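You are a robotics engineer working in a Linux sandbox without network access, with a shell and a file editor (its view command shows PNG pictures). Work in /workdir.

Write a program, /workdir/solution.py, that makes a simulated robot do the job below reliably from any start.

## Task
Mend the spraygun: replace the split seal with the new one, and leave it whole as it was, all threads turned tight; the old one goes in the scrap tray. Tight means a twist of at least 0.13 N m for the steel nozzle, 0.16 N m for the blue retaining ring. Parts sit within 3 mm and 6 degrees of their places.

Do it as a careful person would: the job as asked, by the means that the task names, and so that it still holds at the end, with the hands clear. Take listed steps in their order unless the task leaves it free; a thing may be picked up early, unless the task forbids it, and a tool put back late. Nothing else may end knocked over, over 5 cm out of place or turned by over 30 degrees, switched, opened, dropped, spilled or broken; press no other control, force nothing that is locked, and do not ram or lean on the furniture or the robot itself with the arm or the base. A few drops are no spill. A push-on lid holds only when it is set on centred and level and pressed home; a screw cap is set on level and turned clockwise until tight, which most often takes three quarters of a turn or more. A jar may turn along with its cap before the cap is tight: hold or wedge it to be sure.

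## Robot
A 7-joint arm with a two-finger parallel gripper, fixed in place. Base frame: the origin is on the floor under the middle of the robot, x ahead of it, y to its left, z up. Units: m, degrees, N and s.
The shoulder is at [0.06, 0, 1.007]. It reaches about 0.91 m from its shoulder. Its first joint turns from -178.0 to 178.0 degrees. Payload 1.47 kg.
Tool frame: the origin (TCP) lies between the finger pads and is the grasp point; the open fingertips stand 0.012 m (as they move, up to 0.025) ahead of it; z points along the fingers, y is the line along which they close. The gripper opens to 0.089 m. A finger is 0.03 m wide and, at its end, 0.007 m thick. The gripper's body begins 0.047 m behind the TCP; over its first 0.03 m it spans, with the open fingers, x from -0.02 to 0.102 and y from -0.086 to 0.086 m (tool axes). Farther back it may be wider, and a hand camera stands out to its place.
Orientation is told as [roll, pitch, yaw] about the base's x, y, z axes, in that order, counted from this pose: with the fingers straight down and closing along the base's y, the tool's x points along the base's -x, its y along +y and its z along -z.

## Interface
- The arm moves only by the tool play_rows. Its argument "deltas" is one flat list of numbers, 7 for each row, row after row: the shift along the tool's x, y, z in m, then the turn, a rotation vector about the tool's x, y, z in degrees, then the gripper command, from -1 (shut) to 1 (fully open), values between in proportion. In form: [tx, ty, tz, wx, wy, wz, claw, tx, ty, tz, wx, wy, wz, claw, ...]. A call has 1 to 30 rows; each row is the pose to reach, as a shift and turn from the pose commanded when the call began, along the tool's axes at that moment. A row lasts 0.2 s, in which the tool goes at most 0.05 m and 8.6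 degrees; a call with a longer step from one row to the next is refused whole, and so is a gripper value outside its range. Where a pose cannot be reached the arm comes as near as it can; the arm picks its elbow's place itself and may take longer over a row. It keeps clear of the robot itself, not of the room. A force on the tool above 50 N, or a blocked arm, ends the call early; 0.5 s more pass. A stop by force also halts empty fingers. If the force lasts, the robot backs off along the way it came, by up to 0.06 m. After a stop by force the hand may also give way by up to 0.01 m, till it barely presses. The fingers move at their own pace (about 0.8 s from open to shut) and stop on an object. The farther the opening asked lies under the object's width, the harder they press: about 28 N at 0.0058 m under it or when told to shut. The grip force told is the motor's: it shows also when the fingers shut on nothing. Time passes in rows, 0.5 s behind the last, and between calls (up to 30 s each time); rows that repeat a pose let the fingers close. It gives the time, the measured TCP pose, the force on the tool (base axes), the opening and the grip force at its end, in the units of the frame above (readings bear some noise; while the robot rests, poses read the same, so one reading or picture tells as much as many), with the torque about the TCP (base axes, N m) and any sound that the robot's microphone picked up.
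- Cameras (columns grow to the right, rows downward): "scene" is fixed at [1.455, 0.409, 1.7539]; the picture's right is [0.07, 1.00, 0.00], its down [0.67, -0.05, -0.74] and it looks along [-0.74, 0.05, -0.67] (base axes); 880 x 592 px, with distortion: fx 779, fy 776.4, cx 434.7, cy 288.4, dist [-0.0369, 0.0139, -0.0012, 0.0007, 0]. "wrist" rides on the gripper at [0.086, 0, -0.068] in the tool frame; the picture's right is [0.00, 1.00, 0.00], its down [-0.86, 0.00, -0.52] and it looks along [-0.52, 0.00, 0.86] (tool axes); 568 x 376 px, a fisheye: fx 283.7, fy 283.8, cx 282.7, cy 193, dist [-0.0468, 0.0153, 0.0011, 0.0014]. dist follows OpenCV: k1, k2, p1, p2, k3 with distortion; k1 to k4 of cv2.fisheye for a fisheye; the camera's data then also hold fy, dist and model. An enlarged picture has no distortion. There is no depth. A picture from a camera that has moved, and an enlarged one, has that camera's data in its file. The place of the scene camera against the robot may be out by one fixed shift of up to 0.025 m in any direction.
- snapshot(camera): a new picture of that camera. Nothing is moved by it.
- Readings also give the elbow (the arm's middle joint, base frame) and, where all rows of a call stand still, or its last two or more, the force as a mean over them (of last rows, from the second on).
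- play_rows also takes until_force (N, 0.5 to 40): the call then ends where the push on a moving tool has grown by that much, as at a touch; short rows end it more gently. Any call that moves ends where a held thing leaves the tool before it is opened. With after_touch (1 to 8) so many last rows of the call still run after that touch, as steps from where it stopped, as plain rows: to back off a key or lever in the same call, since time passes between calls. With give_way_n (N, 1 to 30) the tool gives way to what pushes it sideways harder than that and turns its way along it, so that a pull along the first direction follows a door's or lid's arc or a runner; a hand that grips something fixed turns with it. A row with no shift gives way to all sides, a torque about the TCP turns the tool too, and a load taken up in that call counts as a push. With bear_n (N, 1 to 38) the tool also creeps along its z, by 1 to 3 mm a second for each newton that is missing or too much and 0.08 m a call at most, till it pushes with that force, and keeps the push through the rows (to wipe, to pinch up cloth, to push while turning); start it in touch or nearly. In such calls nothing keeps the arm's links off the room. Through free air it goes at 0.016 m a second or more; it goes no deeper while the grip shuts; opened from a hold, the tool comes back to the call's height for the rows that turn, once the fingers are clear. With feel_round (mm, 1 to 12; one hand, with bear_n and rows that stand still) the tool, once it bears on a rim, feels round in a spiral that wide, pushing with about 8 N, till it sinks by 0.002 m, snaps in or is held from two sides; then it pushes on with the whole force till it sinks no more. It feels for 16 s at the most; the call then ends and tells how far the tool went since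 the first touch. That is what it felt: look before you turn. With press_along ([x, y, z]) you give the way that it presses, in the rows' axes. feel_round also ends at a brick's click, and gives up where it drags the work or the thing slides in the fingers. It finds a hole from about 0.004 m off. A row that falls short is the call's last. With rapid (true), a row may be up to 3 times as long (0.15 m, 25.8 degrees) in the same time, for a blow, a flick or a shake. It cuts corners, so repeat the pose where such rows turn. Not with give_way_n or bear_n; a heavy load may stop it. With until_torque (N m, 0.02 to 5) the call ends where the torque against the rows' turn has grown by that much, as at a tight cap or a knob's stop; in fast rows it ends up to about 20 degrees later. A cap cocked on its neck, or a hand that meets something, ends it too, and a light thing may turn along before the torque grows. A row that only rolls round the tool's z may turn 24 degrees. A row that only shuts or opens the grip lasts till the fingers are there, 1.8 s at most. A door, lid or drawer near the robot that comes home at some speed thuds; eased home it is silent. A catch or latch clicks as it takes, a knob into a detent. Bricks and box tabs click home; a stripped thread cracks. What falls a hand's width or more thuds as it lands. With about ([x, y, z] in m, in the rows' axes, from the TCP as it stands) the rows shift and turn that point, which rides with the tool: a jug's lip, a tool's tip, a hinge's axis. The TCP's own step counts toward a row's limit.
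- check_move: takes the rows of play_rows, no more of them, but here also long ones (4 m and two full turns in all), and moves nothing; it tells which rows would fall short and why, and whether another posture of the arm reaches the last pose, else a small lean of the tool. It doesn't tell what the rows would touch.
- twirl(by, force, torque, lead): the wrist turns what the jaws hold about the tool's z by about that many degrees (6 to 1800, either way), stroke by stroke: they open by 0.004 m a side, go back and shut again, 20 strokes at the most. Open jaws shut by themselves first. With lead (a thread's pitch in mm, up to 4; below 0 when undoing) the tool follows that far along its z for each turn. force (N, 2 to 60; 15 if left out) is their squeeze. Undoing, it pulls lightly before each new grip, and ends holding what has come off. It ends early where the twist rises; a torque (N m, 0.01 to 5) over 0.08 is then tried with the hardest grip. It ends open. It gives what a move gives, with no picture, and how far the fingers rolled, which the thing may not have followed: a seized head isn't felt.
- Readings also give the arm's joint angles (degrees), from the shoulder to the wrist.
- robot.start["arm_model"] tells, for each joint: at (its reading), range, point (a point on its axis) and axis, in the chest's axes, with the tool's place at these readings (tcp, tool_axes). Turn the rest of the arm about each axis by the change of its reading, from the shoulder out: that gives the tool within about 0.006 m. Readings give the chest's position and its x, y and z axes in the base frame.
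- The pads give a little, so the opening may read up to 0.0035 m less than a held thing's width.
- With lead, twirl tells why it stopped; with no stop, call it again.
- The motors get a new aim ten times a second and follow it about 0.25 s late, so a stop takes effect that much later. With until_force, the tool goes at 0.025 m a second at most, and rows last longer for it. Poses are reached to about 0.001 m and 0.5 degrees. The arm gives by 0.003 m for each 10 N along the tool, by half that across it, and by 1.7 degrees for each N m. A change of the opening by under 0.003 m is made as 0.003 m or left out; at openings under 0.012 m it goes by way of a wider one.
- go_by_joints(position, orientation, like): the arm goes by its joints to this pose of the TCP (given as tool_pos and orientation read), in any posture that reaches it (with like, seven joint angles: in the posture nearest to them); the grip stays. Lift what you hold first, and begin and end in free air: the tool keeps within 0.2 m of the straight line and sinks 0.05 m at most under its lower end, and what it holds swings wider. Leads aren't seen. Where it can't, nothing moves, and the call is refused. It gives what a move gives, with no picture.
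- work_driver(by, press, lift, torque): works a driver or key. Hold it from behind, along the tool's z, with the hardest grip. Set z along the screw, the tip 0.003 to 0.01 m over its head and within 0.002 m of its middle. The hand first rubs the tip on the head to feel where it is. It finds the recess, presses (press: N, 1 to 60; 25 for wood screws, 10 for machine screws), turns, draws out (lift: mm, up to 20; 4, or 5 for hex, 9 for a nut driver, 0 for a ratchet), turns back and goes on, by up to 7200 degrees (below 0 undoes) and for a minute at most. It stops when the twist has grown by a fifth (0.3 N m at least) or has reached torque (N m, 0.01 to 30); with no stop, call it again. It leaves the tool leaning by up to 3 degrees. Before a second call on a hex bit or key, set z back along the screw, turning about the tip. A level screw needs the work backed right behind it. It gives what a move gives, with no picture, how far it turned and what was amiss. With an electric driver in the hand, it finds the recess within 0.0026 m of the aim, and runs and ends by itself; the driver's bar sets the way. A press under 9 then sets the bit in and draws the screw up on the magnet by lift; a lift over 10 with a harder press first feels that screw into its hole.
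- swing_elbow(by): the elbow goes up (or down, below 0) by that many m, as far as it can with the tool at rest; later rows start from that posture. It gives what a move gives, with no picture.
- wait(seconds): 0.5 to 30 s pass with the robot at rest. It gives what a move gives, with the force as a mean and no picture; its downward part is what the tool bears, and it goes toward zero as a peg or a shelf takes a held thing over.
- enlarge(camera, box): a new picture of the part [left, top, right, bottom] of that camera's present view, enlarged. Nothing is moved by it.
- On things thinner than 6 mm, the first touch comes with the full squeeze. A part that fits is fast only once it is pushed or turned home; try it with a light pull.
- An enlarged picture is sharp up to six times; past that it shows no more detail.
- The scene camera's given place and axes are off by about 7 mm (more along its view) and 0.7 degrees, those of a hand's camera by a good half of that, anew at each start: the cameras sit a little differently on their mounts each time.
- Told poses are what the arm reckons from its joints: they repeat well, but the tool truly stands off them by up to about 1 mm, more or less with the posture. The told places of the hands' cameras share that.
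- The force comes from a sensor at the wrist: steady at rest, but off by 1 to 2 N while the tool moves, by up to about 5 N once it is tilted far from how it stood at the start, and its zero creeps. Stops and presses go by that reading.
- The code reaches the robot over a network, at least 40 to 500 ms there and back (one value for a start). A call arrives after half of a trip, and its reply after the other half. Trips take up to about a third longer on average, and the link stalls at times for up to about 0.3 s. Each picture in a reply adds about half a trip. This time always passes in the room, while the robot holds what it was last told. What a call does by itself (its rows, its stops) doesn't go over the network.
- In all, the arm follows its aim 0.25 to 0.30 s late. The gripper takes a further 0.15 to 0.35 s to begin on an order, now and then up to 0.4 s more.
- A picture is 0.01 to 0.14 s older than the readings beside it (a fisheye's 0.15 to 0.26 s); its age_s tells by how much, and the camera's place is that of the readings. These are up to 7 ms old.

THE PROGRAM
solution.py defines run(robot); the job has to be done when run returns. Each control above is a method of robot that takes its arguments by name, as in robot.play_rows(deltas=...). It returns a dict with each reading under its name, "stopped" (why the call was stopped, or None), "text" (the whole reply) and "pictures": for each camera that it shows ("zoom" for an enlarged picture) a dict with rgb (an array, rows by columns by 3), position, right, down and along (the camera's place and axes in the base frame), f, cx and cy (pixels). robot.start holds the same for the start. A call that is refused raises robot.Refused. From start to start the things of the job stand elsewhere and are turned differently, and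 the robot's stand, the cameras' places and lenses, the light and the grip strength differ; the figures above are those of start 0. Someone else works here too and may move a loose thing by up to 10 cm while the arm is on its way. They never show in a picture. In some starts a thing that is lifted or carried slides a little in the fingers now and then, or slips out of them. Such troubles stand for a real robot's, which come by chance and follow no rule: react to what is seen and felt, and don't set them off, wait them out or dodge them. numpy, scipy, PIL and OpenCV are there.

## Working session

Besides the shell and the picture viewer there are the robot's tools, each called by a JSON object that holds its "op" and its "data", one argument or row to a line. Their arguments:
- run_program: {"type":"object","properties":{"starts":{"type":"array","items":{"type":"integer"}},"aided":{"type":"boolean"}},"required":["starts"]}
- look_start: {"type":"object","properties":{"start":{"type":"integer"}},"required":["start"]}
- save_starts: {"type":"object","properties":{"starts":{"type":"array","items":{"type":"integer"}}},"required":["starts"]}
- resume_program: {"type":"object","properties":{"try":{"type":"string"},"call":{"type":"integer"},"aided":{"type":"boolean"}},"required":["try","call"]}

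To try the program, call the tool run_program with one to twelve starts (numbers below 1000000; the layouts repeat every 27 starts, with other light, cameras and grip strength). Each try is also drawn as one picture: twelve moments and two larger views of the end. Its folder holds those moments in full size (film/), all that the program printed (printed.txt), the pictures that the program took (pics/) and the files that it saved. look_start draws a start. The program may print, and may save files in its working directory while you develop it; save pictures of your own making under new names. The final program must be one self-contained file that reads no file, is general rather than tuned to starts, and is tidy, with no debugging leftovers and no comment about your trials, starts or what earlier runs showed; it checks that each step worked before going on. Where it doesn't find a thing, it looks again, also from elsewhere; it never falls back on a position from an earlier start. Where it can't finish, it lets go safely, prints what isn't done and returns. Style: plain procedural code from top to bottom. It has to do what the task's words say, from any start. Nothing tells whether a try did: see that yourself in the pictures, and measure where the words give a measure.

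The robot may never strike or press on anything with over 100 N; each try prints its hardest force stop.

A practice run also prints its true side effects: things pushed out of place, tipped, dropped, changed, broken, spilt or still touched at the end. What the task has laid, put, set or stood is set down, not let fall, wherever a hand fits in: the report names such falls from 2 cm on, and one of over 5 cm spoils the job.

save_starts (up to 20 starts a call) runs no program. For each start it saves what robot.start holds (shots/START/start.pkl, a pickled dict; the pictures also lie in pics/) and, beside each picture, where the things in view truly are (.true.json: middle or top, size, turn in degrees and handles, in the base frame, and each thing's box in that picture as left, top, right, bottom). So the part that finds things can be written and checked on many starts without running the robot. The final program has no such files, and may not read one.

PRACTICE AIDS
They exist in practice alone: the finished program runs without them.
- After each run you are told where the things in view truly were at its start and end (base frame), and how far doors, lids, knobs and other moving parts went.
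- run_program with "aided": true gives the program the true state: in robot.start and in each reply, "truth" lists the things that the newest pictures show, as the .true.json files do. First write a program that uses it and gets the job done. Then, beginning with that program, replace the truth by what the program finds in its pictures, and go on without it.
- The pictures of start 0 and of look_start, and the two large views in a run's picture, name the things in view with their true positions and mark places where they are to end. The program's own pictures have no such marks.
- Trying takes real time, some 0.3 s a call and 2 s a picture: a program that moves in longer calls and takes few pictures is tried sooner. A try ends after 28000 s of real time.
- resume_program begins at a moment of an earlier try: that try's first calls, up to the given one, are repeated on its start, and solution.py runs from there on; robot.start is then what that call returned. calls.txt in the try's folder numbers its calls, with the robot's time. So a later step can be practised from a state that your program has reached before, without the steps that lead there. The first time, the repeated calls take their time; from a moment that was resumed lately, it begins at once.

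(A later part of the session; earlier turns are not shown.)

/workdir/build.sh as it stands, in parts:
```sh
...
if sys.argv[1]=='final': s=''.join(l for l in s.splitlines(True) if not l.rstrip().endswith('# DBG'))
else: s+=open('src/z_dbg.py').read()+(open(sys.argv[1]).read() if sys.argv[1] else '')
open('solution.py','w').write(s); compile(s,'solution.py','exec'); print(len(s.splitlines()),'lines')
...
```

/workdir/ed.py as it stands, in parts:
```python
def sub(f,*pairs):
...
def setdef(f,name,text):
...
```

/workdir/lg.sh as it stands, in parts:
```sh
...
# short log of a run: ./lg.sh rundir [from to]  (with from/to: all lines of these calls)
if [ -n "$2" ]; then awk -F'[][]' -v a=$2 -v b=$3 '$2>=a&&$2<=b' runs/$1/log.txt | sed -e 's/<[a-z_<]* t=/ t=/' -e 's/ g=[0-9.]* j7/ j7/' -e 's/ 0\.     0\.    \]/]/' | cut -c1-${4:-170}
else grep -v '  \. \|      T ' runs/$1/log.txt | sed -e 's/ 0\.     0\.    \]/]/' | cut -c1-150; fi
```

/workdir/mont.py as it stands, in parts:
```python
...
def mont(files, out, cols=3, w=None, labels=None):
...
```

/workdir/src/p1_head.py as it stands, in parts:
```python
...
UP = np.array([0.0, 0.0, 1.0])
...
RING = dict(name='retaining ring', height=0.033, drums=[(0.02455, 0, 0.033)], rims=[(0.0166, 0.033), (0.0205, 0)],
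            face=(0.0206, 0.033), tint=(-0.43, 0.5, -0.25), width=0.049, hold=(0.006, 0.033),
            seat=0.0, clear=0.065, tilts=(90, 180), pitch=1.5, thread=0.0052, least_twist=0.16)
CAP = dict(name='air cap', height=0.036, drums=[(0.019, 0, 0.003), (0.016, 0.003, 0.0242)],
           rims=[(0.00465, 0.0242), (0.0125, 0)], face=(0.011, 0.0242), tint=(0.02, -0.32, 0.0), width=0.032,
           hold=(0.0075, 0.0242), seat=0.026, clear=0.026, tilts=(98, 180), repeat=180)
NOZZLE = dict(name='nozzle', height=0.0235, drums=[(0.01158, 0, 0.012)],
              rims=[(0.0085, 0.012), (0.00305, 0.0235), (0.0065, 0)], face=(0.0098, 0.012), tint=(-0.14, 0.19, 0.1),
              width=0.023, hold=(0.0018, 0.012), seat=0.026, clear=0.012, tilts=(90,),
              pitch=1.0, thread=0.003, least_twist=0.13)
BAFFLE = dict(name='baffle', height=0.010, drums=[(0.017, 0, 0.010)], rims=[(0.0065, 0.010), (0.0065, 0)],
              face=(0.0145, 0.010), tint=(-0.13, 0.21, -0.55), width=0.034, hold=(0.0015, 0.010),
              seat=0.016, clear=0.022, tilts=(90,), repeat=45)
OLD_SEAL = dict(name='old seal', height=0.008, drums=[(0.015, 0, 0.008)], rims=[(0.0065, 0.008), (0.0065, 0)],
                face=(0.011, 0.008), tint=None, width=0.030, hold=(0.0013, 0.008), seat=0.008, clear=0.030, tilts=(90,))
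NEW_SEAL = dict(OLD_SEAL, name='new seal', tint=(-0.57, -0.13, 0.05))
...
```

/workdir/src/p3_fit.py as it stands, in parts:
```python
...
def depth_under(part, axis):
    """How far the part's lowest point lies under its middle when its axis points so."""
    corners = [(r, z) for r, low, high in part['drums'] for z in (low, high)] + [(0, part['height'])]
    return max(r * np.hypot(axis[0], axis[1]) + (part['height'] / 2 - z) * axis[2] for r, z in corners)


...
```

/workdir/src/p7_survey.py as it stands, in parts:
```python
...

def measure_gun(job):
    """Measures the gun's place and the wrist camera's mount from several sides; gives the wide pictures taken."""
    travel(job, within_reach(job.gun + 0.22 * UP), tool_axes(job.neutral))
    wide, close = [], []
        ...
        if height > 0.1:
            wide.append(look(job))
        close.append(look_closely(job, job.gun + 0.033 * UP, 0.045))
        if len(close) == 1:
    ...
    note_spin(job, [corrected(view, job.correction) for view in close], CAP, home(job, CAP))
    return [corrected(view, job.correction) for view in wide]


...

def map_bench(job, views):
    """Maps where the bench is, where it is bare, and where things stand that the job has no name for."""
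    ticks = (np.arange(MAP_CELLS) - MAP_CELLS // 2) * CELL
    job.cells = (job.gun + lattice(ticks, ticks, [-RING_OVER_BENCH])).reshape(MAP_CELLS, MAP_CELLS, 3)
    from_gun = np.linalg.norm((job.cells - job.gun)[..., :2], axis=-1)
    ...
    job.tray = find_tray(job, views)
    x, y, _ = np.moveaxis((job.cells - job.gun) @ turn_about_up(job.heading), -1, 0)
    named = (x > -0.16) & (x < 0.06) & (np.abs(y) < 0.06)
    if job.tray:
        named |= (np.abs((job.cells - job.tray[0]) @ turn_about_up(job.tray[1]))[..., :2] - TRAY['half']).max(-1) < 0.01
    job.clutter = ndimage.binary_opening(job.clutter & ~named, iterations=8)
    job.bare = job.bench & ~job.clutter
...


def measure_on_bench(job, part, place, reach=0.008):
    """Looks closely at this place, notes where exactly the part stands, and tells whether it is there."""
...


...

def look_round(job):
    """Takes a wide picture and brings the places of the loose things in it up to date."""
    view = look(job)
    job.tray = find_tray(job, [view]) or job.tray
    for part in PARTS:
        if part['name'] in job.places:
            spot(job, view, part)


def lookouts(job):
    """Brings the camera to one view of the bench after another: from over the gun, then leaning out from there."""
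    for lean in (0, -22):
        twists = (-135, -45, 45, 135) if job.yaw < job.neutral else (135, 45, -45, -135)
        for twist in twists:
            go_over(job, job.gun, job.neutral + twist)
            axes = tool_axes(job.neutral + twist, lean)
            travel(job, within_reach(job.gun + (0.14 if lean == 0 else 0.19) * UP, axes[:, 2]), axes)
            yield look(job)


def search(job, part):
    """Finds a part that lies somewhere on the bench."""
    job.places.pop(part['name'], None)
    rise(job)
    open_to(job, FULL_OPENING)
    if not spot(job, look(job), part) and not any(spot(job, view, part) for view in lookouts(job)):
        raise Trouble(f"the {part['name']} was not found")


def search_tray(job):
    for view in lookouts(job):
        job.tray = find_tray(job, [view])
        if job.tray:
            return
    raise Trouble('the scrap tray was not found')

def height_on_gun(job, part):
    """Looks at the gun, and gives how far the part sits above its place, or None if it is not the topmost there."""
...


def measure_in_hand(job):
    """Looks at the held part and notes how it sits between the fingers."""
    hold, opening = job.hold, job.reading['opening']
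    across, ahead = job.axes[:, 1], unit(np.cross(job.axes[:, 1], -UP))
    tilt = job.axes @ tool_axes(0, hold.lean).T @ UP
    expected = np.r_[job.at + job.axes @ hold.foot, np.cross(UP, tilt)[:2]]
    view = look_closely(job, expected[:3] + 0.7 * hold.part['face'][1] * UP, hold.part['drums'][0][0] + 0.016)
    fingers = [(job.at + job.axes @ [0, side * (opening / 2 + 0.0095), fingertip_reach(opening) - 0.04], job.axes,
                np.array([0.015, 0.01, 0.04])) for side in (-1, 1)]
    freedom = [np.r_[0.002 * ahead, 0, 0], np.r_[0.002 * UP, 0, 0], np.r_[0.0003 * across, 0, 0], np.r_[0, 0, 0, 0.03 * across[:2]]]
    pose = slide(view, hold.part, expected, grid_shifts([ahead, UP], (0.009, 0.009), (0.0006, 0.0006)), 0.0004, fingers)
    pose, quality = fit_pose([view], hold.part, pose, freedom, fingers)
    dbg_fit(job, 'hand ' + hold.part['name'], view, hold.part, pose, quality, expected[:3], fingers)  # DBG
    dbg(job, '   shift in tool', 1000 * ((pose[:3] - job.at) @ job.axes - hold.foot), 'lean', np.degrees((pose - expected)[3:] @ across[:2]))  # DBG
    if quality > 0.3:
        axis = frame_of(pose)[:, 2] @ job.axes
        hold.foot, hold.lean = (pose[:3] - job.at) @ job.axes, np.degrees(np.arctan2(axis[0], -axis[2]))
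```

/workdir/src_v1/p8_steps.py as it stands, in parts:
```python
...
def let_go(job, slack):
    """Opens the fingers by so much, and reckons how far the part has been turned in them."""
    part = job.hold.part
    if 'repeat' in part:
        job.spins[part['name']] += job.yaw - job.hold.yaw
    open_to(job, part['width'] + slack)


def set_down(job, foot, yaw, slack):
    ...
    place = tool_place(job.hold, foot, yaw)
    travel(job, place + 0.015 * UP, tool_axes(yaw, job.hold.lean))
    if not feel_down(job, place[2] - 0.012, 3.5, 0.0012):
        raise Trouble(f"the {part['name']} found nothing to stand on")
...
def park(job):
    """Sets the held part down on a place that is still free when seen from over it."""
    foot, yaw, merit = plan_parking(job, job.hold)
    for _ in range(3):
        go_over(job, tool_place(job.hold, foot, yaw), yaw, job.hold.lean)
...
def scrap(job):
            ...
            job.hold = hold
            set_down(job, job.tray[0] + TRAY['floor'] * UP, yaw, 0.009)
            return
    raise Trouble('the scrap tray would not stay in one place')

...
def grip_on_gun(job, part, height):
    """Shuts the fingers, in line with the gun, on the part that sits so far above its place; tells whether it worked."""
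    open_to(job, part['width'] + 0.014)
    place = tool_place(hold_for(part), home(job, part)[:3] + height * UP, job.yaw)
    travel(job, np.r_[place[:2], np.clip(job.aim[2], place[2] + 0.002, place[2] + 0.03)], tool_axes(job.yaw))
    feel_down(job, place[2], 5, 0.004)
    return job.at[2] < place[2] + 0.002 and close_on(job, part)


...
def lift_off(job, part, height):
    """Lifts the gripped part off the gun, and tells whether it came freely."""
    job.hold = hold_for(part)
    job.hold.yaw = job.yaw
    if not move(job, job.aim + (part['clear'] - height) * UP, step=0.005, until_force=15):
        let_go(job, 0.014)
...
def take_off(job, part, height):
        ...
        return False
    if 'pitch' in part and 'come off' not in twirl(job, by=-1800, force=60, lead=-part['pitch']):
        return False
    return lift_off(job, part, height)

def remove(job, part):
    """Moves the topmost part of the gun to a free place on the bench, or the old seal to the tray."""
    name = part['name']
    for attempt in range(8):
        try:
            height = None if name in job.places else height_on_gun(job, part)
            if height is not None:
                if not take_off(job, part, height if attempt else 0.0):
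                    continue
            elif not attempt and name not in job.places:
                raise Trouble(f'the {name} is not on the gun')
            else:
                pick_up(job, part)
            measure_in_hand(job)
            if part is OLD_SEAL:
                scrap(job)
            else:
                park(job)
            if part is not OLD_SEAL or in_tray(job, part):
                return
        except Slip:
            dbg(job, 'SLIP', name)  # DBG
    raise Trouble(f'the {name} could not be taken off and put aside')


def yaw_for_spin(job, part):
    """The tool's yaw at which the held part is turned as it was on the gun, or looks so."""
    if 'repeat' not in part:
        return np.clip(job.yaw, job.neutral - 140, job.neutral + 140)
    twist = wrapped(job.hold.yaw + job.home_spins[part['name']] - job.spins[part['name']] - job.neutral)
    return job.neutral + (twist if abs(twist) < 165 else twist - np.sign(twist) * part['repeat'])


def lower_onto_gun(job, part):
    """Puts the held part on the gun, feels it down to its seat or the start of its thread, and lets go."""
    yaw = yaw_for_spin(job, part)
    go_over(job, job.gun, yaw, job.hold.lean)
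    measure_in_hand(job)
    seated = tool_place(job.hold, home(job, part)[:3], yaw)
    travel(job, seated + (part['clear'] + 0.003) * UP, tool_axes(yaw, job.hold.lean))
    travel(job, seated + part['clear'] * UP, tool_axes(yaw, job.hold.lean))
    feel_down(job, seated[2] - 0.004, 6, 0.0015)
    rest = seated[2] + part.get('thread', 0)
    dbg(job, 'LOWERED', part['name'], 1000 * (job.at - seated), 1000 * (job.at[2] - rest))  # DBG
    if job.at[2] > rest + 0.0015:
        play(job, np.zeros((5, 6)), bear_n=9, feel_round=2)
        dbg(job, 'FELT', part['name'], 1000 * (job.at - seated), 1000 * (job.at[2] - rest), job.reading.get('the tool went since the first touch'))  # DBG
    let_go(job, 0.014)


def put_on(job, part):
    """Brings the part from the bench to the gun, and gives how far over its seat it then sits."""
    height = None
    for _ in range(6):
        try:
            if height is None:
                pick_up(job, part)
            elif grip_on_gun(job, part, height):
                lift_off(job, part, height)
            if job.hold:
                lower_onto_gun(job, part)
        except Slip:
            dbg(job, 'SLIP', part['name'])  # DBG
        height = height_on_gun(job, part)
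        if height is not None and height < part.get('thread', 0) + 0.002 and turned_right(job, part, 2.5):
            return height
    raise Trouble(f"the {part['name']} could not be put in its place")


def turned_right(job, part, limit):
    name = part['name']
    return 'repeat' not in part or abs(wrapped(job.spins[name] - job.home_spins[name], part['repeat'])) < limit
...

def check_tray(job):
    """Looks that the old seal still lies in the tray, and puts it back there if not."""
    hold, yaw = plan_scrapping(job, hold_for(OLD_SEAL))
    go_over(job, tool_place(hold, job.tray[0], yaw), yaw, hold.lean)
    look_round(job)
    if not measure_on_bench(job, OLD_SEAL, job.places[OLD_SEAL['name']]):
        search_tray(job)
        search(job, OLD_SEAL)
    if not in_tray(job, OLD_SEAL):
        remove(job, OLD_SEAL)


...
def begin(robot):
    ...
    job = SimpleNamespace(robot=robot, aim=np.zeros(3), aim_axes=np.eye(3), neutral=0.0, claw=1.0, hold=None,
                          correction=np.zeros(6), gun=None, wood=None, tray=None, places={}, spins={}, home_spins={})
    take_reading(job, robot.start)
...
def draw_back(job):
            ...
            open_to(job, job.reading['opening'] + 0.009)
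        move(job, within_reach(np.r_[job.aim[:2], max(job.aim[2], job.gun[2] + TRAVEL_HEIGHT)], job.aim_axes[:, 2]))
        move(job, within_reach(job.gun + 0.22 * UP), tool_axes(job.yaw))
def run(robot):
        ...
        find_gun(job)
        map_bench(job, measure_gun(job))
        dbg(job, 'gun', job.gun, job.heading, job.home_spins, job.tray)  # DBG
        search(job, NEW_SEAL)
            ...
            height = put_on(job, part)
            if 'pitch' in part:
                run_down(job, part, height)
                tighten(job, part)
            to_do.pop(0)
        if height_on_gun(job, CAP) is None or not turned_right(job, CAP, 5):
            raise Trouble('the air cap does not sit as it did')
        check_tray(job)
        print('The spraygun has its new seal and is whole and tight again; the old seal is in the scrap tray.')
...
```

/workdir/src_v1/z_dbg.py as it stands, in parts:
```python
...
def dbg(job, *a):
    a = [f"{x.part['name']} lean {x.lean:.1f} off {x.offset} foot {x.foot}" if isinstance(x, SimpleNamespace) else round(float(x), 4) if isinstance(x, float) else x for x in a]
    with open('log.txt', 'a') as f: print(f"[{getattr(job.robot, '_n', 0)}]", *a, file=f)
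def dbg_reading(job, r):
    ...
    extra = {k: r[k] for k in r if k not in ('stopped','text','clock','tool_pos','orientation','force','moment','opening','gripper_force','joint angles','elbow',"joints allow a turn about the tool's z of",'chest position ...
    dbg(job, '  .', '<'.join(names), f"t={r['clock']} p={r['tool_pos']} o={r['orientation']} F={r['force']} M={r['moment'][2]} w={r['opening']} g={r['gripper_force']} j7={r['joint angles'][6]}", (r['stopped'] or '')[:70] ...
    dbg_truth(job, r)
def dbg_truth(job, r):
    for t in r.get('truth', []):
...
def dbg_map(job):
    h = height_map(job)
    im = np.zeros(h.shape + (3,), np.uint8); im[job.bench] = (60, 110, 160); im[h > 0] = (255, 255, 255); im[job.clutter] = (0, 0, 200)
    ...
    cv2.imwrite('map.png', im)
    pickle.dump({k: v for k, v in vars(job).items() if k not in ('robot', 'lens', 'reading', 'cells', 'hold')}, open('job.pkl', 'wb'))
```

```bash
cd /workdir && python3 - <<'E'
from ed import *
sub('p3_fit.py',"+ [(0, part['height'])]","+ [(0, 0), (0, part['height'])]")
sub('p7_survey.py',"            wide.append(look(job))\n","            wide.append(dict(look(job), tcp=job.aim, yaw=job.neutral + twist))\n",
'''    """Measures the gun's place and the wrist camera's mount from several sides; gives the wide pictures taken."""''',
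'''    """Measures the gun's place and the wrist camera's mount from several sides, and keeps wide pictures from there."""''',
"    return [corrected(view, job.correction) for view in wide]\n","    job.first_views = [corrected(view, job.correction) for view in wide]\n",
'''def map_bench(job, views):
    """Maps where the bench is, where it is bare, and where things stand that the job has no name for."""
    ticks = (np.arange(MAP_CELLS) - MAP_CELLS // 2) * CELL
''','''def map_bench(job):
    """Maps where the bench is, where it is bare, and where things stand that the job has no name for."""
    views, ticks = job.first_views, (np.arange(MAP_CELLS) - MAP_CELLS // 2) * CELL
''',
'''    x, y, _ = np.moveaxis((job.cells - job.gun) @ turn_about_up(job.heading), -1, 0)
    named = (x > -0.16) & (x < 0.06) & (np.abs(y) < 0.06)
    if job.tray:
        named |= (np.abs((job.cells - job.tray[0]) @ turn_about_up(job.tray[1]))[..., :2] - TRAY['half']).max(-1) < 0.01
''','''    x, y = by_the_gun(job, job.cells)
    named = ((x > -0.16) & (x < 0.06) & (np.abs(y) < 0.06)) | (beyond_tray(job, job.cells) < 0.01)
''')
setdef('p7_survey.py','measure_on_bench','''
def measure_on_bench(job, part, place, least=0.45, any_pose=True):
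    """Looks closely at this place, notes where exactly and how the part lies, and tells whether it is there."""
    view, ground = look_closely(job, place + part['face'][1] / 2 * UP, part['drums'][0][0] + 0.022), ground_at(job, place)
    shifts = grid_shifts(np.eye(3)[:2], (0.009, 0.009), (0.0007, 0.0007))
    pose, quality = best_fit(view, part, [upright(ground)], shifts, 0.0005, np.diag([0.003, 0.003, 0.0004, 0, 0])[:3])
    if any_pose and quality < 0.8:
        fallen, better = fit_fallen(view, part, ground)
        dbg(job, 'FALLEN', round(quality, 2), round(better, 2), middle_of(part, fallen), axis_of(fallen).round(2))  # DBG
        if better > max(quality + 0.1, 0.55):
            pose, quality = fallen, better
    dbg_fit(job, 'bench ' + part['name'], view, part, pose, quality, place)  # DBG
    if quality < least or not colour_fits(view, part, pose):
        return False
    axis = UP if axis_of(pose)[2] > 0.99 else axis_of(pose)
    job.places[part['name']] = middle_of(part, pose) - depth_under(part, axis) * UP
    job.part_axes[part['name']] = axis
    if axis is UP:
        note_spin(job, [view], part, pose)
    return True
''')
setdef('p7_survey.py','spot','''
def try_peaks(job, part, scores, least, any_pose):
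    """Looks closely at the cells that score best for the part, and tells whether it is on one of them."""
    for name, place in job.places.items():
        if name != part['name']:
            scores = scores * (np.linalg.norm((job.cells - place)[..., :2], axis=-1) > 0.022)
    cells = job.cells.reshape(-1, 3)
    return any(measure_on_bench(job, part, cells[i], 0.6, any_pose) for i in peaks(cells, scores.ravel(), least, 0.03))
''')
setdef('p7_survey.py','look_round','''
def look_round(job):
    """Takes a wide picture and follows up the tray and the standing parts nearby, in case they have been moved."""
    view = look(job)
    job.tray = find_tray(job, [view]) or job.tray
    for part in PARTS:
        if part['name'] in job.places and part['tint'] and job.part_axes[part['name']] is UP:
            scores = part_scores(job, view, part)
            from_part, from_hand = (np.linalg.norm((job.cells - place)[..., :2], axis=-1)
                                    for place in (job.places[part['name']], job.at))
            if scores[from_part < 0.005].max(initial=0) < 0.4:
                try_peaks(job, part, scores * (from_part < 0.13) * (from_hand < 0.13), 0.35, False)
''')
setdef('p7_survey.py','lookouts','''
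def lookouts(job):
    """Brings the camera to one view of the bench after another: the first views, then leaning out from there."""
    for lean, higher in ((0, 0), (-22, 0.05)):
        for first in job.first_views[::1 if job.yaw < job.neutral else -1]:
            go_over(job, job.gun, first['yaw'])
            axes = tool_axes(first['yaw'], lean)
            travel(job, within_reach(first['tcp'] + higher * UP, axes[:, 2]), axes)
            yield look(job)
''')
setdef('p7_survey.py','search','''
def search(job, part):
    """Finds a part that stands or lies somewhere on the bench."""
    job.places.pop(part['name'], None)
    rise(job)
    open_to(job, FULL_OPENING)
    if try_peaks(job, part, part_scores(job, look(job), part), 0.35, False):
        return
    for view in lookouts(job):
        if (try_peaks(job, part, fallen_scores(job, view, part), 0.25, True)
                or try_peaks(job, part, part_scores(job, view, part), 0.35, False)):
            return
    raise Trouble(f"the {part['name']} was not found")
''')
setdef('p7_survey.py','height_on_gun','''
def fit_caught(job, part):
    """The pose and its quality if the part hangs on the nose high over its place, or askew."""
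    middle = middle_of(part, home(job, part)) + 0.021 * UP
    view = look_closely(job, middle + part['face'][1] / 2 * UP, part['drums'][0][0] + 0.03)
    guesses = [tilted(part, middle, *attitude) for attitude in np.vstack([[0, 0], lattice([10, 22], range(0, 360, 45))])]
    shifts = grid_shifts(np.eye(3), (0.0053, 0.0053, 0.022), (0.0013, 0.0013, 0.0018))
    return view, *best_fit(view, part, guesses, shifts, 0.0008, np.diag([0.002, 0.002, 0.003, 0.08, 0.08]))


def height_on_gun(job, part):
    """Looks at the gun, and gives how far the part sits above its place, or None if it is not the topmost there."""
    if np.linalg.norm((job.aim - job.gun)[:2]) > 0.015:
        go_over(job, job.gun, np.clip(job.yaw, job.neutral - 150, job.neutral + 150))
    open_to(job, FULL_OPENING)
    travel(job, job.gun + 0.09 * UP, tool_axes(job.yaw))
    seat = home(job, part)
    view = look_closely(job, seat[:3] + part['face'][1] * UP, part['drums'][0][0] + 0.016)
    shifts = grid_shifts(np.eye(3), (0.0008, 0.0008, 0.0095), (0.0007, 0.0007, 0.0007)) + 0.007 * UP
    pose, quality = best_fit(view, part, [seat], shifts, 0.0005, np.diag([0.0003, 0.0003, 0.003, 0, 0])[:3])
    if quality < 0.62:
        wider, caught, better = fit_caught(job, part)
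        dbg(job, 'CAUGHT', round(quality, 2), round(better, 2), middle_of(part, caught), axis_of(caught).round(2))  # DBG
        if better > max(quality + 0.1, 0.55):
            view, pose, quality = wider, caught, better
    dbg_fit(job, 'gun ' + part['name'], view, part, pose, quality, seat[:3])  # DBG
    if quality < 0.5 or not colour_fits(view, part, pose):
        return None
    height = middle_of(part, pose)[2] - middle_of(part, seat)[2]
    if axis_of(pose)[2] < 0.996:
        return max(height, part.get('thread', 0) + 0.0025)
    note_spin(job, [view], part, pose)
    return height
''')
setdef('p7_survey.py','measure_in_hand','''
def measure_in_hand(job):
    """Looks how the held part sits between the fingers, where it may have slid, and tells whether it was seen."""
    hold, part, opening = job.hold, job.hold.part, job.reading['opening']
    across, ahead = job.axes[:, 1], unit(np.cross(job.axes[:, 1], -UP))
    expected = np.r_[job.at + job.axes @ hold.foot, np.cross(UP, job.axes @ hold.axis)[:2]]
    view = look_closely(job, expected[:3] + 0.6 * part['face'][1] * UP, part['drums'][0][0] + 0.018)
    fingers = [(job.at + job.axes @ [0, side * (opening / 2 + 0.0095), fingertip_reach(opening) - 0.04], job.axes,
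                np.array([0.015, 0.01, 0.04])) for side in (-1, 1)]
    freedom = [np.r_[0.002 * ahead, 0, 0], np.r_[0.002 * UP, 0, 0], np.r_[0.0003 * across, 0, 0],
               np.r_[0, 0, 0, 0.04 * across[:2]]]
    shifts = grid_shifts([ahead, UP], (0.006, 0.006), (0.0006, 0.0006))
    pose, quality = best_fit(view, part, [expected], shifts, 0.0004, freedom, fingers)
    if quality < 0.8:
        guesses = [tilted(part, middle_of(part, expected) - 0.008 * UP, tilt, job.yaw) for tilt in range(-54, 55, 6)]
        shifts = grid_shifts([ahead, UP], (0.015, 0.018), (0.001, 0.001))
        slid, better = best_fit(view, part, guesses, shifts, 0.0007, freedom, fingers)
        dbg(job, 'SLID', round(quality, 2), round(better, 2))  # DBG
        if better > quality + 0.05:
            pose, quality = slid, better
    dbg_fit(job, 'hand ' + part['name'], view, part, pose, quality, expected[:3], fingers)  # DBG
    dbg(job, '   shift in tool', (1000 * ((pose[:3] - job.at) @ job.axes - hold.foot)).round(1), 'lean', np.degrees((pose - expected)[3:] @ across[:2]))  # DBG
    if quality > 0.55:
        hold.foot, hold.axis = (pose[:3] - job.at) @ job.axes, axis_of(pose) @ job.axes
        hold.lean = upright_lean(hold)
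    return quality > 0.55
''')

setdef('p8_steps.py','pick_up','''
def take_hold(job, hold):
    job.hold, hold.yaw = hold, job.yaw


def take_from_bench(job, part, failed):
    """Tries to grip the part as it was last seen and lift it, tells whether that worked, and notes a failed grasp."""
    name = part['name']
    planned, axis = job.places[name], job.part_axes[name]
    hold, yaw, opening, may_brush = plan_grasp(job, part, failed)
    go_over(job, tool_place(hold, planned, yaw), yaw, hold.lean)
    open_to(job, opening)
    look_round(job)
    for height in (0.055, 0.04):
        if not measure_on_bench(job, part, job.places[name]):
            del job.places[name]
            failed.append((yaw, hold.lean))
            return False
        if np.linalg.norm(job.places[name] - planned) > 0.005 or job.part_axes[name] @ axis < 0.98:
            return False
        place = tool_place(hold, job.places[name], yaw)
        if not may_brush:
            travel(job, place + height * UP, tool_axes(yaw, hold.lean))
        elif not move(job, place + height * UP, tool_axes(yaw, hold.lean), 0.005, until_force=4):
            break
    else:
        raise_elbow(job)
        feel_down(job, place[2], 5, 0.004)
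    if job.at[2] > place[2] + 0.003 or not close_on(job, hold):
        failed.append((yaw, hold.lean))
        open_to(job, opening)
        return False
    del job.places[name]
    take_hold(job, hold)
    if hold.offset:
        move(job, job.aim + 0.003 * UP - 0.008 * np.sign(hold.offset) * tool_axes(yaw)[:, 0], step=0.003)
    rise(job)
    return True


def pick_up(job, part):
    """Takes the part from the bench, wherever it is by now; one that has fallen over is stood up first."""
    failed = []
    for _ in range(14):
        if part['name'] not in job.places:
            search(job, part)
        if take_from_bench(job, part, failed):
            job.hold = righting(job.hold) or job.hold
            if -job.hold.axis[2] > 0.93:
                return
            park(job)
            failed = []
    raise Trouble(f"the {part['name']} could not be picked up")
''')
sub('p8_steps.py',
'''    part = job.hold.part
    if 'repeat' in part:
        job.spins[part['name']] += job.yaw - job.hold.yaw
    open_to(job, part['width'] + slack)
''','''    if 'repeat' in job.hold.part:
        job.spins[job.hold.part['name']] += job.yaw - job.hold.yaw
    open_to(job, job.hold.widths[1] + slack)
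''',
"    travel(job, place + 0.015 * UP, tool_axes(yaw, job.hold.lean))\n    if not feel_down(job, place[2] - 0.012, 3.5, 0.0012):",
"    travel(job, place + 0.022 * UP, tool_axes(yaw, job.hold.lean))\n    raise_elbow(job)\n    if not feel_down(job, place[2] - 0.02, 3.5, 0.0015):",
'''    """Sets the held part down on a place that is still free when seen from over it."""
''','''    """Sets the held part down on a place that is still free when seen from over it."""
    job.hold = with_lean(job.hold, np.clip(job.hold.lean, *LEAN_RANGE))
''',
'''    open_to(job, part['width'] + 0.014)
    place = tool_place(hold_for(part), home(job, part)[:3] + height * UP, job.yaw)
''','''    open_to(job, part['width'] + 0.014)
    place = tool_place(hold_for(part), home(job, part)[:3] + height * UP, job.yaw)
''',
"    return job.at[2] < place[2] + 0.002 and close_on(job, part)\n","    return job.at[2] < place[2] + 0.002 and close_on(job, hold_for(part))\n",
"    job.hold = hold_for(part)\n    job.hold.yaw = job.yaw\n    if not move(job, job.aim + (part['clear'] - height) * UP,","    take_hold(job, hold_for(part))\n    if not move(job, job.aim + max(part['clear'] - height, 0.005) * UP,",
"    if 'pitch' in part and 'come off' not in twirl(job, by=-1800, force=60, lead=-part['pitch']):\n",
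"    on_thread = 'pitch' in part and height < part['thread'] + 0.002\n    if on_thread and 'come off' not in twirl(job, by=-1800, force=60, lead=-part['pitch']):\n")
setdef('p8_steps.py','in_tray','')
setdef('p8_steps.py','remove','''
def remove(job, part):
    """Moves the topmost part of the gun to the bench."""
    for attempt in range(8):
        height = height_on_gun(job, part)
        if height is None and not attempt:
            raise Trouble(f"the {part['name']} is not on the gun")
        if height is None:
            search(job, part)
            return
        try:
            if take_off(job, part, height if attempt else 0.0):
                measure_in_hand(job)
                (scrap if part is OLD_SEAL else park)(job)
                return
        except Slip:
            dbg(job, 'SLIP', part['name'])  # DBG
    raise Trouble(f"the {part['name']} could not be taken off")


def see_it_scrapped(job):
    """Unless the old seal has been set down in the tray and lies there, picks it up and does so."""
    name = OLD_SEAL['name']
    for _ in range(5):
        if job.scrapped and name in job.places and beyond_tray(job, job.places[name]) < -0.012:
            return
        job.scrapped = False
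        try:
            pick_up(job, OLD_SEAL)
            measure_in_hand(job)
            scrap(job)
        except Slip:
            dbg(job, 'SLIP', name)  # DBG
    raise Trouble('the old seal could not be put in the scrap tray')
''')
sub('p8_steps.py',"            set_down(job, job.tray[0] + TRAY['floor'] * UP, yaw, 0.009)\n","            set_down(job, job.tray[0] + TRAY['floor'] * UP, yaw, 0.009)\n            job.scrapped = True\n")
setdef('p8_steps.py','lower_onto_gun','''
def lower_onto_gun(job, part):
    """Feels the held part down to its seat or the start of its thread and lets go; parks it if it is badly held."""
    yaw = yaw_for_spin(job, part)
    go_over(job, job.gun, yaw, job.hold.lean)
    if not measure_in_hand(job) or abs(job.hold.lean) > 20:
        park(job)
        return
    seated = tool_place(job.hold, home(job, part)[:3], yaw)
    travel(job, seated + (part['clear'] + 0.004) * UP, tool_axes(yaw, job.hold.lean))
    travel(job, seated + part['clear'] * UP, tool_axes(yaw, job.hold.lean))
    feel_down(job, seated[2] - 0.004, 6, 0.0015)
    rest = seated[2] + part.get('thread', 0)
    dbg(job, 'LOWERED', part['name'], 1000 * (job.at - seated), 1000 * (job.at[2] - rest))  # DBG
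    if job.at[2] > rest + 0.0015:
        play(job, np.zeros((5, 6)), bear_n=9, feel_round=2)
        dbg(job, 'FELT', part['name'], 1000 * (job.at - seated), 1000 * (job.at[2] - rest), job.reading.get('the tool went since the first touch'))  # DBG
    let_go(job, 0.014)
''')
setdef('p8_steps.py','put_on','''
def put_on(job, part):
    """Brings the part from the bench to the gun, and gives how far over its seat it then sits."""
    height = None
    for _ in range(8):
        set_down_well = True
        try:
            if height is None:
                pick_up(job, part)
            elif grip_on_gun(job, part, height):
                lift_off(job, part, height)
            if job.hold:
                lower_onto_gun(job, part)
        except Slip:
            dbg(job, 'SLIP', part['name'])  # DBG
            set_down_well = False
        height = None if part['name'] in job.places else height_on_gun(job, part)
        if set_down_well and height is not None and height < part.get('thread', 0) + 0.002:
            return height
    raise Trouble(f"the {part['name']} could not be put in its place")
''')
setdef('p8_steps.py','turned_right','''
def line_up(job, part, limit):
    """Sees that a part with marks sits on the gun within this angle of how it did, and turns it there if not."""
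    name = part['name']
    for _ in range(4):
        height = height_on_gun(job, part)
        if height is None or height > 0.002:
            break
        error = wrapped(job.home_spins[name] - job.spins[name], part['repeat'])
        if abs(error) < limit:
            return
        roll_to(job, job.neutral - error / 2)
        if grip_on_gun(job, part, 0):
            move(job, job.aim, tool_axes(job.yaw + error))
            job.spins[name] += error
    raise Trouble(f'the {name} does not sit as it did')
''')
setdef('p8_steps.py','check_tray','''
def check_tray(job):
    """Looks that the old seal still lies in the tray, and puts it back there if not."""
    hold, yaw = plan_scrapping(job, hold_for(OLD_SEAL))
    go_over(job, tool_place(hold, job.tray[0], yaw), yaw, hold.lean)
    look_round(job)
    if not measure_on_bench(job, OLD_SEAL, job.places[OLD_SEAL['name']]):
        search_tray(job)
        search(job, OLD_SEAL)
    see_it_scrapped(job)
''')
sub('p8_steps.py',"tray=None, places={}, spins={}, home_spins={})","tray=None, scrapped=False,\n                          places={}, part_axes={}, spins={}, home_spins={})",
"max(job.aim[2], job.gun[2] + TRAVEL_HEIGHT)","max(job.aim[2], travel_height(job, None))",
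"        map_bench(job, measure_gun(job))\n","        measure_gun(job)\n        map_bench(job)\n",
"            remove(job, part)\n            to_do.pop(0)\n","            remove(job, part)\n            if part is OLD_SEAL:\n                see_it_scrapped(job)\n            to_do.pop(0)\n",
'''            if 'pitch' in part:
                run_down''','''            if 'repeat' in part or part is RING:
                line_up(job, CAP_IN_RING if part is RING else part, 2.5)
            if 'pitch' in part:
                run_down''',
'''        if height_on_gun(job, CAP) is None or not turned_right(job, CAP, 5):
            raise Trouble('the air cap does not sit as it did')
''','''        line_up(job, CAP_IN_RING, 4.5)
''')
sub('z_dbg.py','''f"{x.part['name']} lean {x.lean:.1f} off {x.offset} foot {x.foot}"''','''f"{x.part['name']} lean {x.lean:.1f} off {x.offset} axis {x.axis.round(2)} w {x.widths}"''',
"j7={r['joint angles'][6]}\"","j7={r['joint angles'][6]} j5={r['joint angles'][4]} e={dbg_elbow(job, r)}\"",
"def dbg_truth(",'''def dbg_elbow(job, r):
    fl = job.at - HAND_LENGTH * job.axes[:, 2] - SHOULDER
    return round(float(np.cross(unit(fl * [1, 1, 0]), np.array(r['elbow']) - SHOULDER)[2]), 3)
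def dbg_truth(''',"h = height_map(job)","h = height_map(job, TALL)","('robot', 'lens', 'reading', 'cells', 'hold')","('robot', 'lens', 'reading', 'cells', 'hold', 'first_views')")
E
cat > x/drops.py <<'E'


def drop_it(job, rng):
    foot, yaw, _ = plan_parking(job, job.hold)
    name = job.hold.part['name']
    share = rng.uniform(0.35, 1.0)
    lean = rng.choice([0, 20, 35, 45, 45, -28])
    yaw = job.neutral + rng.choice([-1, 1]) * rng.uniform(60, 120)
    there = job.gun + (foot - job.gun) * share
    go_over(job, job.gun, yaw)
    travel(job, within_reach(np.r_[there[:2], job.aim[2]], tool_axes(yaw, lean)[:, 2]), tool_axes(yaw, lean))
    if share > 0.8 and lean >= 0: travel(job, job.aim - rng.uniform(0, 0.09) * UP)
    dbg(job, 'DROP', name, job.at, lean)
    open_to(job, FULL_OPENING)
    play(job, np.zeros((8, 6)))
def run(robot):
    job = begin(robot)
    rng = np.random.default_rng(int(abs(robot.start['pictures']['scene']['rgb'].sum())) % 100000)
    try:
        find_gun(job); measure_gun(job); map_bench(job)
        search(job, NEW_SEAL)
        if not job.tray: search_tray(job)
        for part in (RING, CAP, NOZZLE, BAFFLE, OLD_SEAL, NEW_SEAL):
            try:
                if part is NEW_SEAL: pick_up(job, part)
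                else:
                    for attempt in range(5):
                        if take_off(job, part, height_on_gun(job, part)): break
                measure_in_hand(job)
                drop_it(job, rng)
            except Slip: dbg(job, 'SLIP', part['name'])
            for attempt in range(4):
              try:
                height = None if part is NEW_SEAL else height_on_gun(job, part)
                if height is None: pick_up(job, part)
                elif not take_off(job, part, height): continue
                measure_in_hand(job)
                (scrap if part is OLD_SEAL else park)(job)
                dbg(job, 'RECOVERED', part['name']); break
              except Slip: dbg(job, 'SLIP', part['name'])
              except Trouble as t:
                dbg(job, 'TROUBLE', t); print(t)
                if job.hold: draw_back(job)
                break
    except (Trouble, robot.Refused) as t:
        print('stopped', t)
    draw_back(job)
E
./build.sh x/drops.py && python3 - <<'E'
exec(open('/workdir/vt.py').read())
import time,pickle
d='runs/018_start53'; J=pickle.load(open(d+'/job.pkl','rb'))
ims=[]
for n in (99,104,115,121,124,137):
    v=load(picture_of(d,n),J['correction']); t=time.time()
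    p,q=fit_fallen(v,CAP,np.array([0.097,0.697,0.740]))
    print(n,round(q,2),middle_of(CAP,p).round(4),axis_of(p).round(2),round(time.time()-t,1),v['rgb'].shape)
    cv2.imwrite(f'v/f{n}.png',draw(v,CAP,p)); ims.append(f'v/f{n}.png')
os.system('python3 mont.py v/a.png 3 400 '+' '.join(ims))
E
```

```text
1615 lines
99 0.93 [0.0949 0.6973 0.7563] [-0.75 -0.64 -0.14] 2.6 (568, 568, 3)
104 0.91 [0.096  0.698  0.7535] [-0.75 -0.64 -0.14] 2.5 (568, 568, 3)
115 0.95 [0.0945 0.6984 0.7568] [-0.75 -0.64 -0.14] 2.7 (568, 568, 3)
121 0.95 [0.094  0.6956 0.7571] [-0.75 -0.64 -0.14] 2.9 (568, 568, 3)
124 0.95 [0.094  0.6957 0.7567] [-0.75 -0.64 -0.14] 2.8 (568, 568, 3)
137 0.91 [0.0955 0.6988 0.7556] [-0.75 -0.64 -0.14] 2.6 (568, 568, 3)
```

{"op": "run_program", "data": {
  "starts": [55,57,58,61,62,66,69,74],
  "aided": true
}}

```text
start 55: the program ran to its end; ended at 1927 s after 1096 calls; force stops 0; side effects: none; picture: runs/020_start55/film.png
truly, at the start (base frame, m): new seal middle [0.661, 0.112, 0.744], turned -27.0 degrees; brass air cap middle [0.58, 0.21, 0.911], turned -90.0 degrees; blue retaining ring middle [0.58, 0.21, 0.883], turned -90.0 degrees; scrap tray top [0.441, 0.174, 0.744], turned -77.0 degrees
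truly, at the end (base frame, m): new seal middle [0.802, 0.033, 0.744], turned -100.0 degrees; black air baffle middle [0.511, 0.09, 0.745], turned -112.0 degrees; brass air cap middle [0.679, 0.27, 0.758], turned 53.0 degrees; steel nozzle middle [0.527, 0.17, 0.751], turned -89.0 degrees; blue retaining ring middle [0.47, 0.3, 0.756], turned 44.0 degrees; split seal middle [0.417, 0.168, 0.748], turned 164.0 degrees; scrap tray top [0.416, 0.17, 0.744], turned -82.0 degrees; scrap tray middle [0.416, 0.17, 0.751], turned -82.0 degrees
the nozzle could not be picked up
the new seal could not be picked up

start 57: the program ran to its end; ended at 2102 s after 1245 calls; force stops 0; side effects: gun air cap on the floor; gun ring on the floor; gun air cap was dropped, not set down; gun ring was dropped, not set down; picture: runs/020_start57/film.png
truly, at the start (base frame, m): new seal middle [0.046, 0.44, 0.744], turned 45.0 degrees; brass air cap middle [0.226, 0.523, 0.911], turned -45.0 degrees; blue retaining ring middle [0.226, 0.523, 0.883], turned -45.0 degrees; scrap tray top [0.269, 0.345, 0.744], turned -47.0 degrees; leaflet middle [0.524, 0.169, 0.873], turned -46.0 degrees
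truly, at the end (base frame, m): 
the retaining ring was not found
the air cap was not found
the nozzle could not be picked up

start 58: the program ran to its end; ended at 1702 s after 854 calls; force stops 0; side effects: gun baffle on the floor; gun ring on the floor; picture: runs/020_start58/film.png
truly, at the start (base frame, m): new seal middle [0.115, 0.422, 0.744], turned -46.0 degrees; brass air cap middle [0.262, 0.488, 0.911], turned -45.0 degrees; blue retaining ring middle [0.262, 0.488, 0.883], turned -45.0 degrees; scrap tray top [0.204, 0.359, 0.744], turned 49.0 degrees
truly, at the end (base frame, m): new seal middle [0.401, 0.488, 0.744], turned -1.0 degrees; brass air cap middle [0.599, 0.444, 0.756], turned 137.0 degrees; steel nozzle middle [0.342, 0.418, 0.752], turned -116.0 degrees; split seal middle [0.206, 0.362, 0.748], turned 133.0 degrees; scrap tray top [0.204, 0.359, 0.744], turned 49.0 degrees; scrap tray middle [0.204, 0.359, 0.751], turned 49.0 degrees
the retaining ring was not found
the air cap was not found
the baffle could not be picked up

start 61: the program ran to its end; ended at 1709 s after 788 calls; force stops 0; side effects: gun seal on the floor; gun seal old was dropped, not set down; picture: runs/020_start61/film.png
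truly, at the start (base frame, m): new seal middle [0.188, 0.568, 0.744], turned 147.0 degrees; brass air cap middle [0.297, 0.523, 0.911], turned -45.0 degrees; blue retaining ring middle [0.297, 0.523, 0.883], turned -45.0 degrees; scrap tray top [0.292, 0.338, 0.744], turned -23.0 degrees
truly, at the end (base frame, m): black air baffle middle [0.206, 0.393, 0.745], turned 163.0 degrees; brass air cap middle [0.427, 0.453, 0.758], turned -179.0 degrees; steel nozzle middle [0.425, 0.544, 0.752], turned -166.0 degrees; blue retaining ring middle [0.168, 0.473, 0.764], turned 76.0 degrees; split seal middle [0.441, 0.165, 0.747], turned 16.0 degrees; scrap tray top [0.292, 0.338, 0.744], turned -23.0 degrees; scrap tray middle [0.292, 0.338, 0.751], turned -23.0 degrees
the retaining ring could not be picked up
the old seal could not be picked up
the new seal was not found

start 62: the program ran to its end; ended at 1572 s after 738 calls; force stops 1, the hardest at 50 N; side effects: gun baffle on the floor; gun ring on the floor; work shorts was pushed out of place; gun seal old was dropped, not set down; picture: runs/020_start62/film.png
truly, at the start (base frame, m): new seal middle [0.068, 0.671, 0.744], turned 32.0 degrees; brass air cap middle [0.191, 0.629, 0.911], turned -45.0 degrees; blue retaining ring middle [0.191, 0.629, 0.883], turned -45.0 degrees; scrap tray top [0.106, 0.519, 0.744], turned -29.0 degrees
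truly, at the end (base frame, m): new seal middle [0.041, 0.67, 0.744], turned 137.0 degrees; black air baffle middle [-0.26, 0.935, 0.005], turned -124.0 degrees; brass air cap middle [0.118, 0.662, 0.757], turned -106.0 degrees; steel nozzle middle [0.031, 0.59, 0.752], turned 42.0 degrees; split seal middle [0.175, 0.355, 0.755], turned -96.0 degrees; scrap tray top [0.107, 0.518, 0.744], turned -29.0 degrees; scrap tray middle [0.107, 0.518, 0.751], turned -29.0 degrees; leaflet middle [0.462, 0.648, 0.901], turned 26.0 degrees
the retaining ring was not found
the air cap could not be picked up
the baffle was not found
the arm was held up on its way

start 66: the program ran to its end; ended at 1398 s after 812 calls; force stops 0; side effects: gun ring on the floor; picture: runs/020_start66/film.png
truly, at the start (base frame, m): new seal middle [0.52, 0.246, 0.744], turned -42.0 degrees; brass air cap middle [0.537, 0.156, 0.911], turned 45.0 degrees; blue retaining ring middle [0.537, 0.156, 0.883], turned 45.0 degrees; scrap tray top [0.664, 0.097, 0.744], turned 41.0 degrees
truly, at the end (base frame, m): new seal middle [0.609, 0.236, 0.744], turned 137.0 degrees; black air baffle middle [0.567, 0.036, 0.745], turned 141.0 degrees; steel nozzle middle [0.404, 0.353, 0.784], turned -68.0 degrees; blue retaining ring middle [0.874, -0.553, 0.025], turned -20.0 degrees; split seal middle [0.666, 0.099, 0.748], turned -161.0 degrees; scrap tray top [0.664, 0.097, 0.744], turned 41.0 degrees; scrap tray middle [0.664, 0.097, 0.751], turned 41.0 degrees
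the retaining ring was not found
the air cap was not found
the nozzle could not be picked up

start 69: the program ran to its end; ended at 1843 s after 975 calls; force stops 0; side effects: gun seal old was dropped, not set down; picture: runs/020_start69/film.png
truly, at the start (base frame, m): new seal middle [0.555, 0.079, 0.744], turned -12.0 degrees; brass air cap middle [0.58, -0.04, 0.911], turned -90.0 degrees; blue retaining ring middle [0.58, -0.04, 0.883], turned -90.0 degrees; scrap tray top [0.622, -0.197, 0.744], turned -76.0 degrees; scrap tray middle [0.622, -0.197, 0.751], turned -76.0 degrees; leaflet middle [0.492, -0.52, 0.873], turned -89.0 degrees
truly, at the end (base frame, m): new seal middle [0.567, 0.084, 0.744], turned -11.0 degrees; black air baffle middle [0.441, -0.061, 0.745], turned 15.0 degrees; brass air cap middle [0.68, 0.029, 0.758], turned 77.0 degrees; steel nozzle middle [0.434, 0.03, 0.752], turned -174.0 degrees; blue retaining ring middle [0.469, -0.148, 0.756], turned -51.0 degrees; split seal middle [0.803, -0.214, 0.744], turned -96.0 degrees; scrap tray top [0.622, -0.197, 0.744], turned -76.0 degrees; scrap tray middle [0.622, -0.197, 0.751], turned -76.0 degrees
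the nozzle could not be picked up
the old seal could not be picked up
stopped the new seal could not be picked up

start 74: the program ran to its end; ended at 1190 s after 576 calls; force stops 1, the hardest at 58 N; side effects: none; picture: runs/020_start74/film.png
truly, at the start (base frame, m): new seal middle [0.456, 0.517, 0.744], turned 96.0 degrees; brass air cap middle [0.368, 0.594, 0.911], turned -45.0 degrees; blue retaining ring middle [0.368, 0.594, 0.883], turned -45.0 degrees; scrap tray top [0.264, 0.482, 0.744], turned 10.0 degrees; scrap tray middle [0.264, 0.482, 0.751], turned 10.0 degrees
truly, at the end (base frame, m): new seal middle [0.467, 0.494, 0.744], turned 12.0 degrees; black air baffle middle [0.348, 0.375, 0.745], turned 85.0 degrees; brass air cap middle [0.388, 0.454, 0.758], turned -83.0 degrees; steel nozzle middle [0.247, 0.604, 0.752], turned 26.0 degrees; blue retaining ring middle [0.623, 0.319, 0.759], turned -54.0 degrees; split seal middle [0.26, 0.475, 0.748], turned 13.0 degrees; scrap tray top [0.262, 0.474, 0.744], turned 7.0 degrees; scrap tray middle [0.262, 0.474, 0.751], turned 7.0 degrees
the arm was held up on its way
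```

```bash
cd /workdir && cat > sm.py <<'E'
"summary of drops: python3 sm.py RUN"
import sys,glob,re
alias={'retaining ring':'blue retaining ring','air cap':'brass air cap','nozzle':'steel nozzle','baffle':'black air baffle','old seal':'split seal','new seal':'new seal'}
for d in sorted(glob.glob(f'runs/{sys.argv[1]}_start*')):
    L=open(d+'/log.txt').read().splitlines(); cur=None
    for l in L:
        n=int(l[1:l.index(']')])
        m=re.search(r'\] (DROP|SLIP) (retaining ring|air cap|nozzle|baffle|old seal|new seal)',l)
        if m and cur is None: cur=dict(name=m.group(2),n=n,kind=m.group(1),lean=l.split()[-1] if m.group(1)=='DROP' else '',T=None,g=0,p=0,found=None)
        elif m: cur['kind']+='+slip'
        if cur:
            if ' T '+alias[cur['name']] in l and not cur['found']: cur['T']=re.sub(r' \[[^[]*$','',l.split(alias[cur['name']])[1])
            if '] grasp' in l: cur['g']+=1; cur['found']=cur['found'] or n
            if '] parking' in l: cur['p']+=1
            if 'RECOVERED' in l or 'TROUBLE' in l:
                print(d[-8:],cur['n'],n,cur['kind'],cur['name'],cur['lean'],cur['T'],'grasps',cur['g'],'parks',cur['p'],'OK' if 'RECO' in l else 'FAIL'+l[-14:]); cur=None
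    if cur: print(d[-8:],'open',cur)
E
python3 sm.py 020
```

```text
_start55 67 185 DROP retaining ring 45  [0.49, 0.261, 0.765] 67.0 90 grasps 8 parks 3 OK
_start55 203 351 DROP air cap -28  [0.69, 0.365, 0.757] 15.0 99 grasps 6 parks 6 OK
_start55 378 821 DROP nozzle 45  [0.527, 0.164, 0.752] -89.0 90 grasps 14 parks 0 FAILt be picked up
_start55 837 871 DROP baffle 35  [0.543, 0.128, 0.745] 136.0 180 grasps 1 parks 1 OK
_start55 888 919 DROP old seal 20  [0.42, 0.182, 0.748] 164.0 180 grasps 1 parks 0 OK
_start55 938 1095 DROP new seal 45  [0.802, 0.033, 0.744] -100.0 0 grasps 14 parks 0 FAILt be picked up
_start57 67 183 DROP+slip retaining ring 45  [0.063, 0.553, 0.765] -155.0 90 grasps 1 parks 1 FAIL was not found
_start57 197 378 DROP+slip air cap 35  [0.315, 0.444, 0.757] -55.0 99 grasps 5 parks 4 FAIL was not found
_start57 403 949 DROP+slip+slip+slip nozzle -28  [-0.006, 0.5, 0.752] 114.0 0 grasps 33 parks 11 FAILt be picked up
_start57 965 1003 DROP baffle 0  [0.373, 0.479, 0.745] -169.0 180 grasps 1 parks 1 OK
_start57 1019 1055 DROP old seal -28 None grasps 1 parks 0 OK
_start57 1085 1244 DROP new seal 45 None grasps 14 parks 3 OK
_start58 65 148 DROP retaining ring 20  [0.067, 0.267, 0.016] -14.0 0 grasps 0 parks 0 FAIL was not found
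_start58 162 231 DROP air cap 45  [0.599, 0.444, 0.756] 137.0 131 grasps 0 parks 0 FAIL was not found
_start58 257 301 DROP nozzle 45  [0.338, 0.44, 0.752] -124.0 0 grasps 1 parks 1 OK
_start58 319 667 DROP baffle 45  [-0.003, 2.157, 0.017] -82.0 90 grasps 14 parks 0 FAILt be picked up
_start58 683 716 DROP old seal 0  [0.361, 0.483, 0.744] 87.0 0 grasps 1 parks 0 OK
_start58 737 853 DROP new seal 45  [0.348, 0.749, 0.755] -137.0 90 grasps 8 parks 3 OK
_start61 83 190 DROP retaining ring 45  [0.472, 0.524, 0.765] -1.0 90 grasps 14 parks 1 FAILt be picked up
_start61 208 271 DROP air cap 0  [0.492, 0.363, 0.758] 173.0 0 grasps 3 parks 1 OK
_start61 299 387 DROP nozzle 45  [0.392, 0.513, 0.752] 51.0 90 grasps 3 parks 2 OK
_start61 405 437 DROP baffle 20  [0.213, 0.402, 0.745] 148.0 0 grasps 1 parks 1 OK
_start61 454 710 DROP old seal 45  [0.417, 0.234, 0.747] 17.0 0 grasps 14 parks 0 FAILt be picked up
_start61 731 787 DROP new seal 45  [-0.042, 0.56, 0.004] 73.0 0 grasps 0 parks 0 FAIL was not found
_start62 98 179 DROP retaining ring 45  [-1.097, 0.907, 0.025] -71.0 90 grasps 0 parks 0 FAIL was not found
_start62 194 340 DROP air cap 45  [0.118, 0.662, 0.757] -106.0 99 grasps 14 parks 0 FAILt be picked up
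_start62 363 447 SLIP nozzle   [0.011, 0.526, 0.752] 85.0 90 grasps 2 parks 2 OK
_start62 463 564 DROP baffle 45  [-0.26, 0.935, 0.005] -124.0 0 grasps 0 parks 0 FAIL was not found
_start62 578 685 DROP old seal 45  [0.292, 0.441, 0.757] -27.0 90 grasps 10 parks 0 FAIL up on its way
_start62 707 737 DROP new seal 20  [0.107, 0.615, 0.744] 157.0 0 grasps 1 parks 1 OK
_start66 71 161 DROP retaining ring 35  [0.874, -0.553, 0.025] -20.0 90 grasps 0 parks 0 FAIL was not found
_start66 174 233 DROP air cap 20  [0.218, -0.087, 0.064] 120.0 0 grasps 0 parks 0 FAIL was not found
_start66 258 629 DROP nozzle -28  [0.404, 0.353, 0.784] -68.0 0 grasps 14 parks 0 FAILt be picked up
_start66 647 681 DROP baffle 35  [0.724, 0.178, 0.745] 143.0 0 grasps 1 parks 1 OK
_start66 699 759 DROP old seal 20  [0.516, 0.413, 0.744] 173.0 180 grasps 3 parks 0 OK
_start66 781 811 DROP new seal 35  [0.766, 0.199, 0.744] -57.0 0 grasps 1 parks 1 OK
_start69 84 179 DROP retaining ring 45  [0.374, -0.114, 0.756] 90.0 180 grasps 4 parks 3 OK
_start69 197 230 DROP air cap 0  [0.463, 0.009, 0.758] 81.0 0 grasps 1 parks 1 OK
_start69 258 533 DROP nozzle 20  [0.493, -0.113, 0.752] -126.0 90 grasps 14 parks 2 FAILt be picked up
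_start69 550 584 DROP baffle 0  [0.464, -0.057, 0.745] 4.0 0 grasps 1 parks 1 OK
_start69 601 811 DROP old seal 35  [0.773, -0.234, 0.744] -130.0 0 grasps 14 parks 0 FAILt be picked up
_start74 66 185 DROP retaining ring 20  [0.575, 0.362, 0.759] -53.0 180 grasps 8 parks 0 FAIL up on its way
_start74 202 266 DROP air cap 45  [0.343, 0.566, 0.765] 107.0 99 grasps 2 parks 2 OK
_start74 294 332 DROP nozzle 45  [0.295, 0.558, 0.752] -9.0 0 grasps 1 parks 1 OK
_start74 351 404 DROP baffle 35  [0.432, 0.345, 0.745] 77.0 0 grasps 1 parks 1 OK
_start74 421 525 DROP old seal 45  [0.384, 0.409, 0.755] -65.0 90 grasps 8 parks 0 OK
_start74 543 575 DROP new seal 45  [0.323, 0.536, 0.744] 32.0 180 grasps 1 parks 1 OK
```

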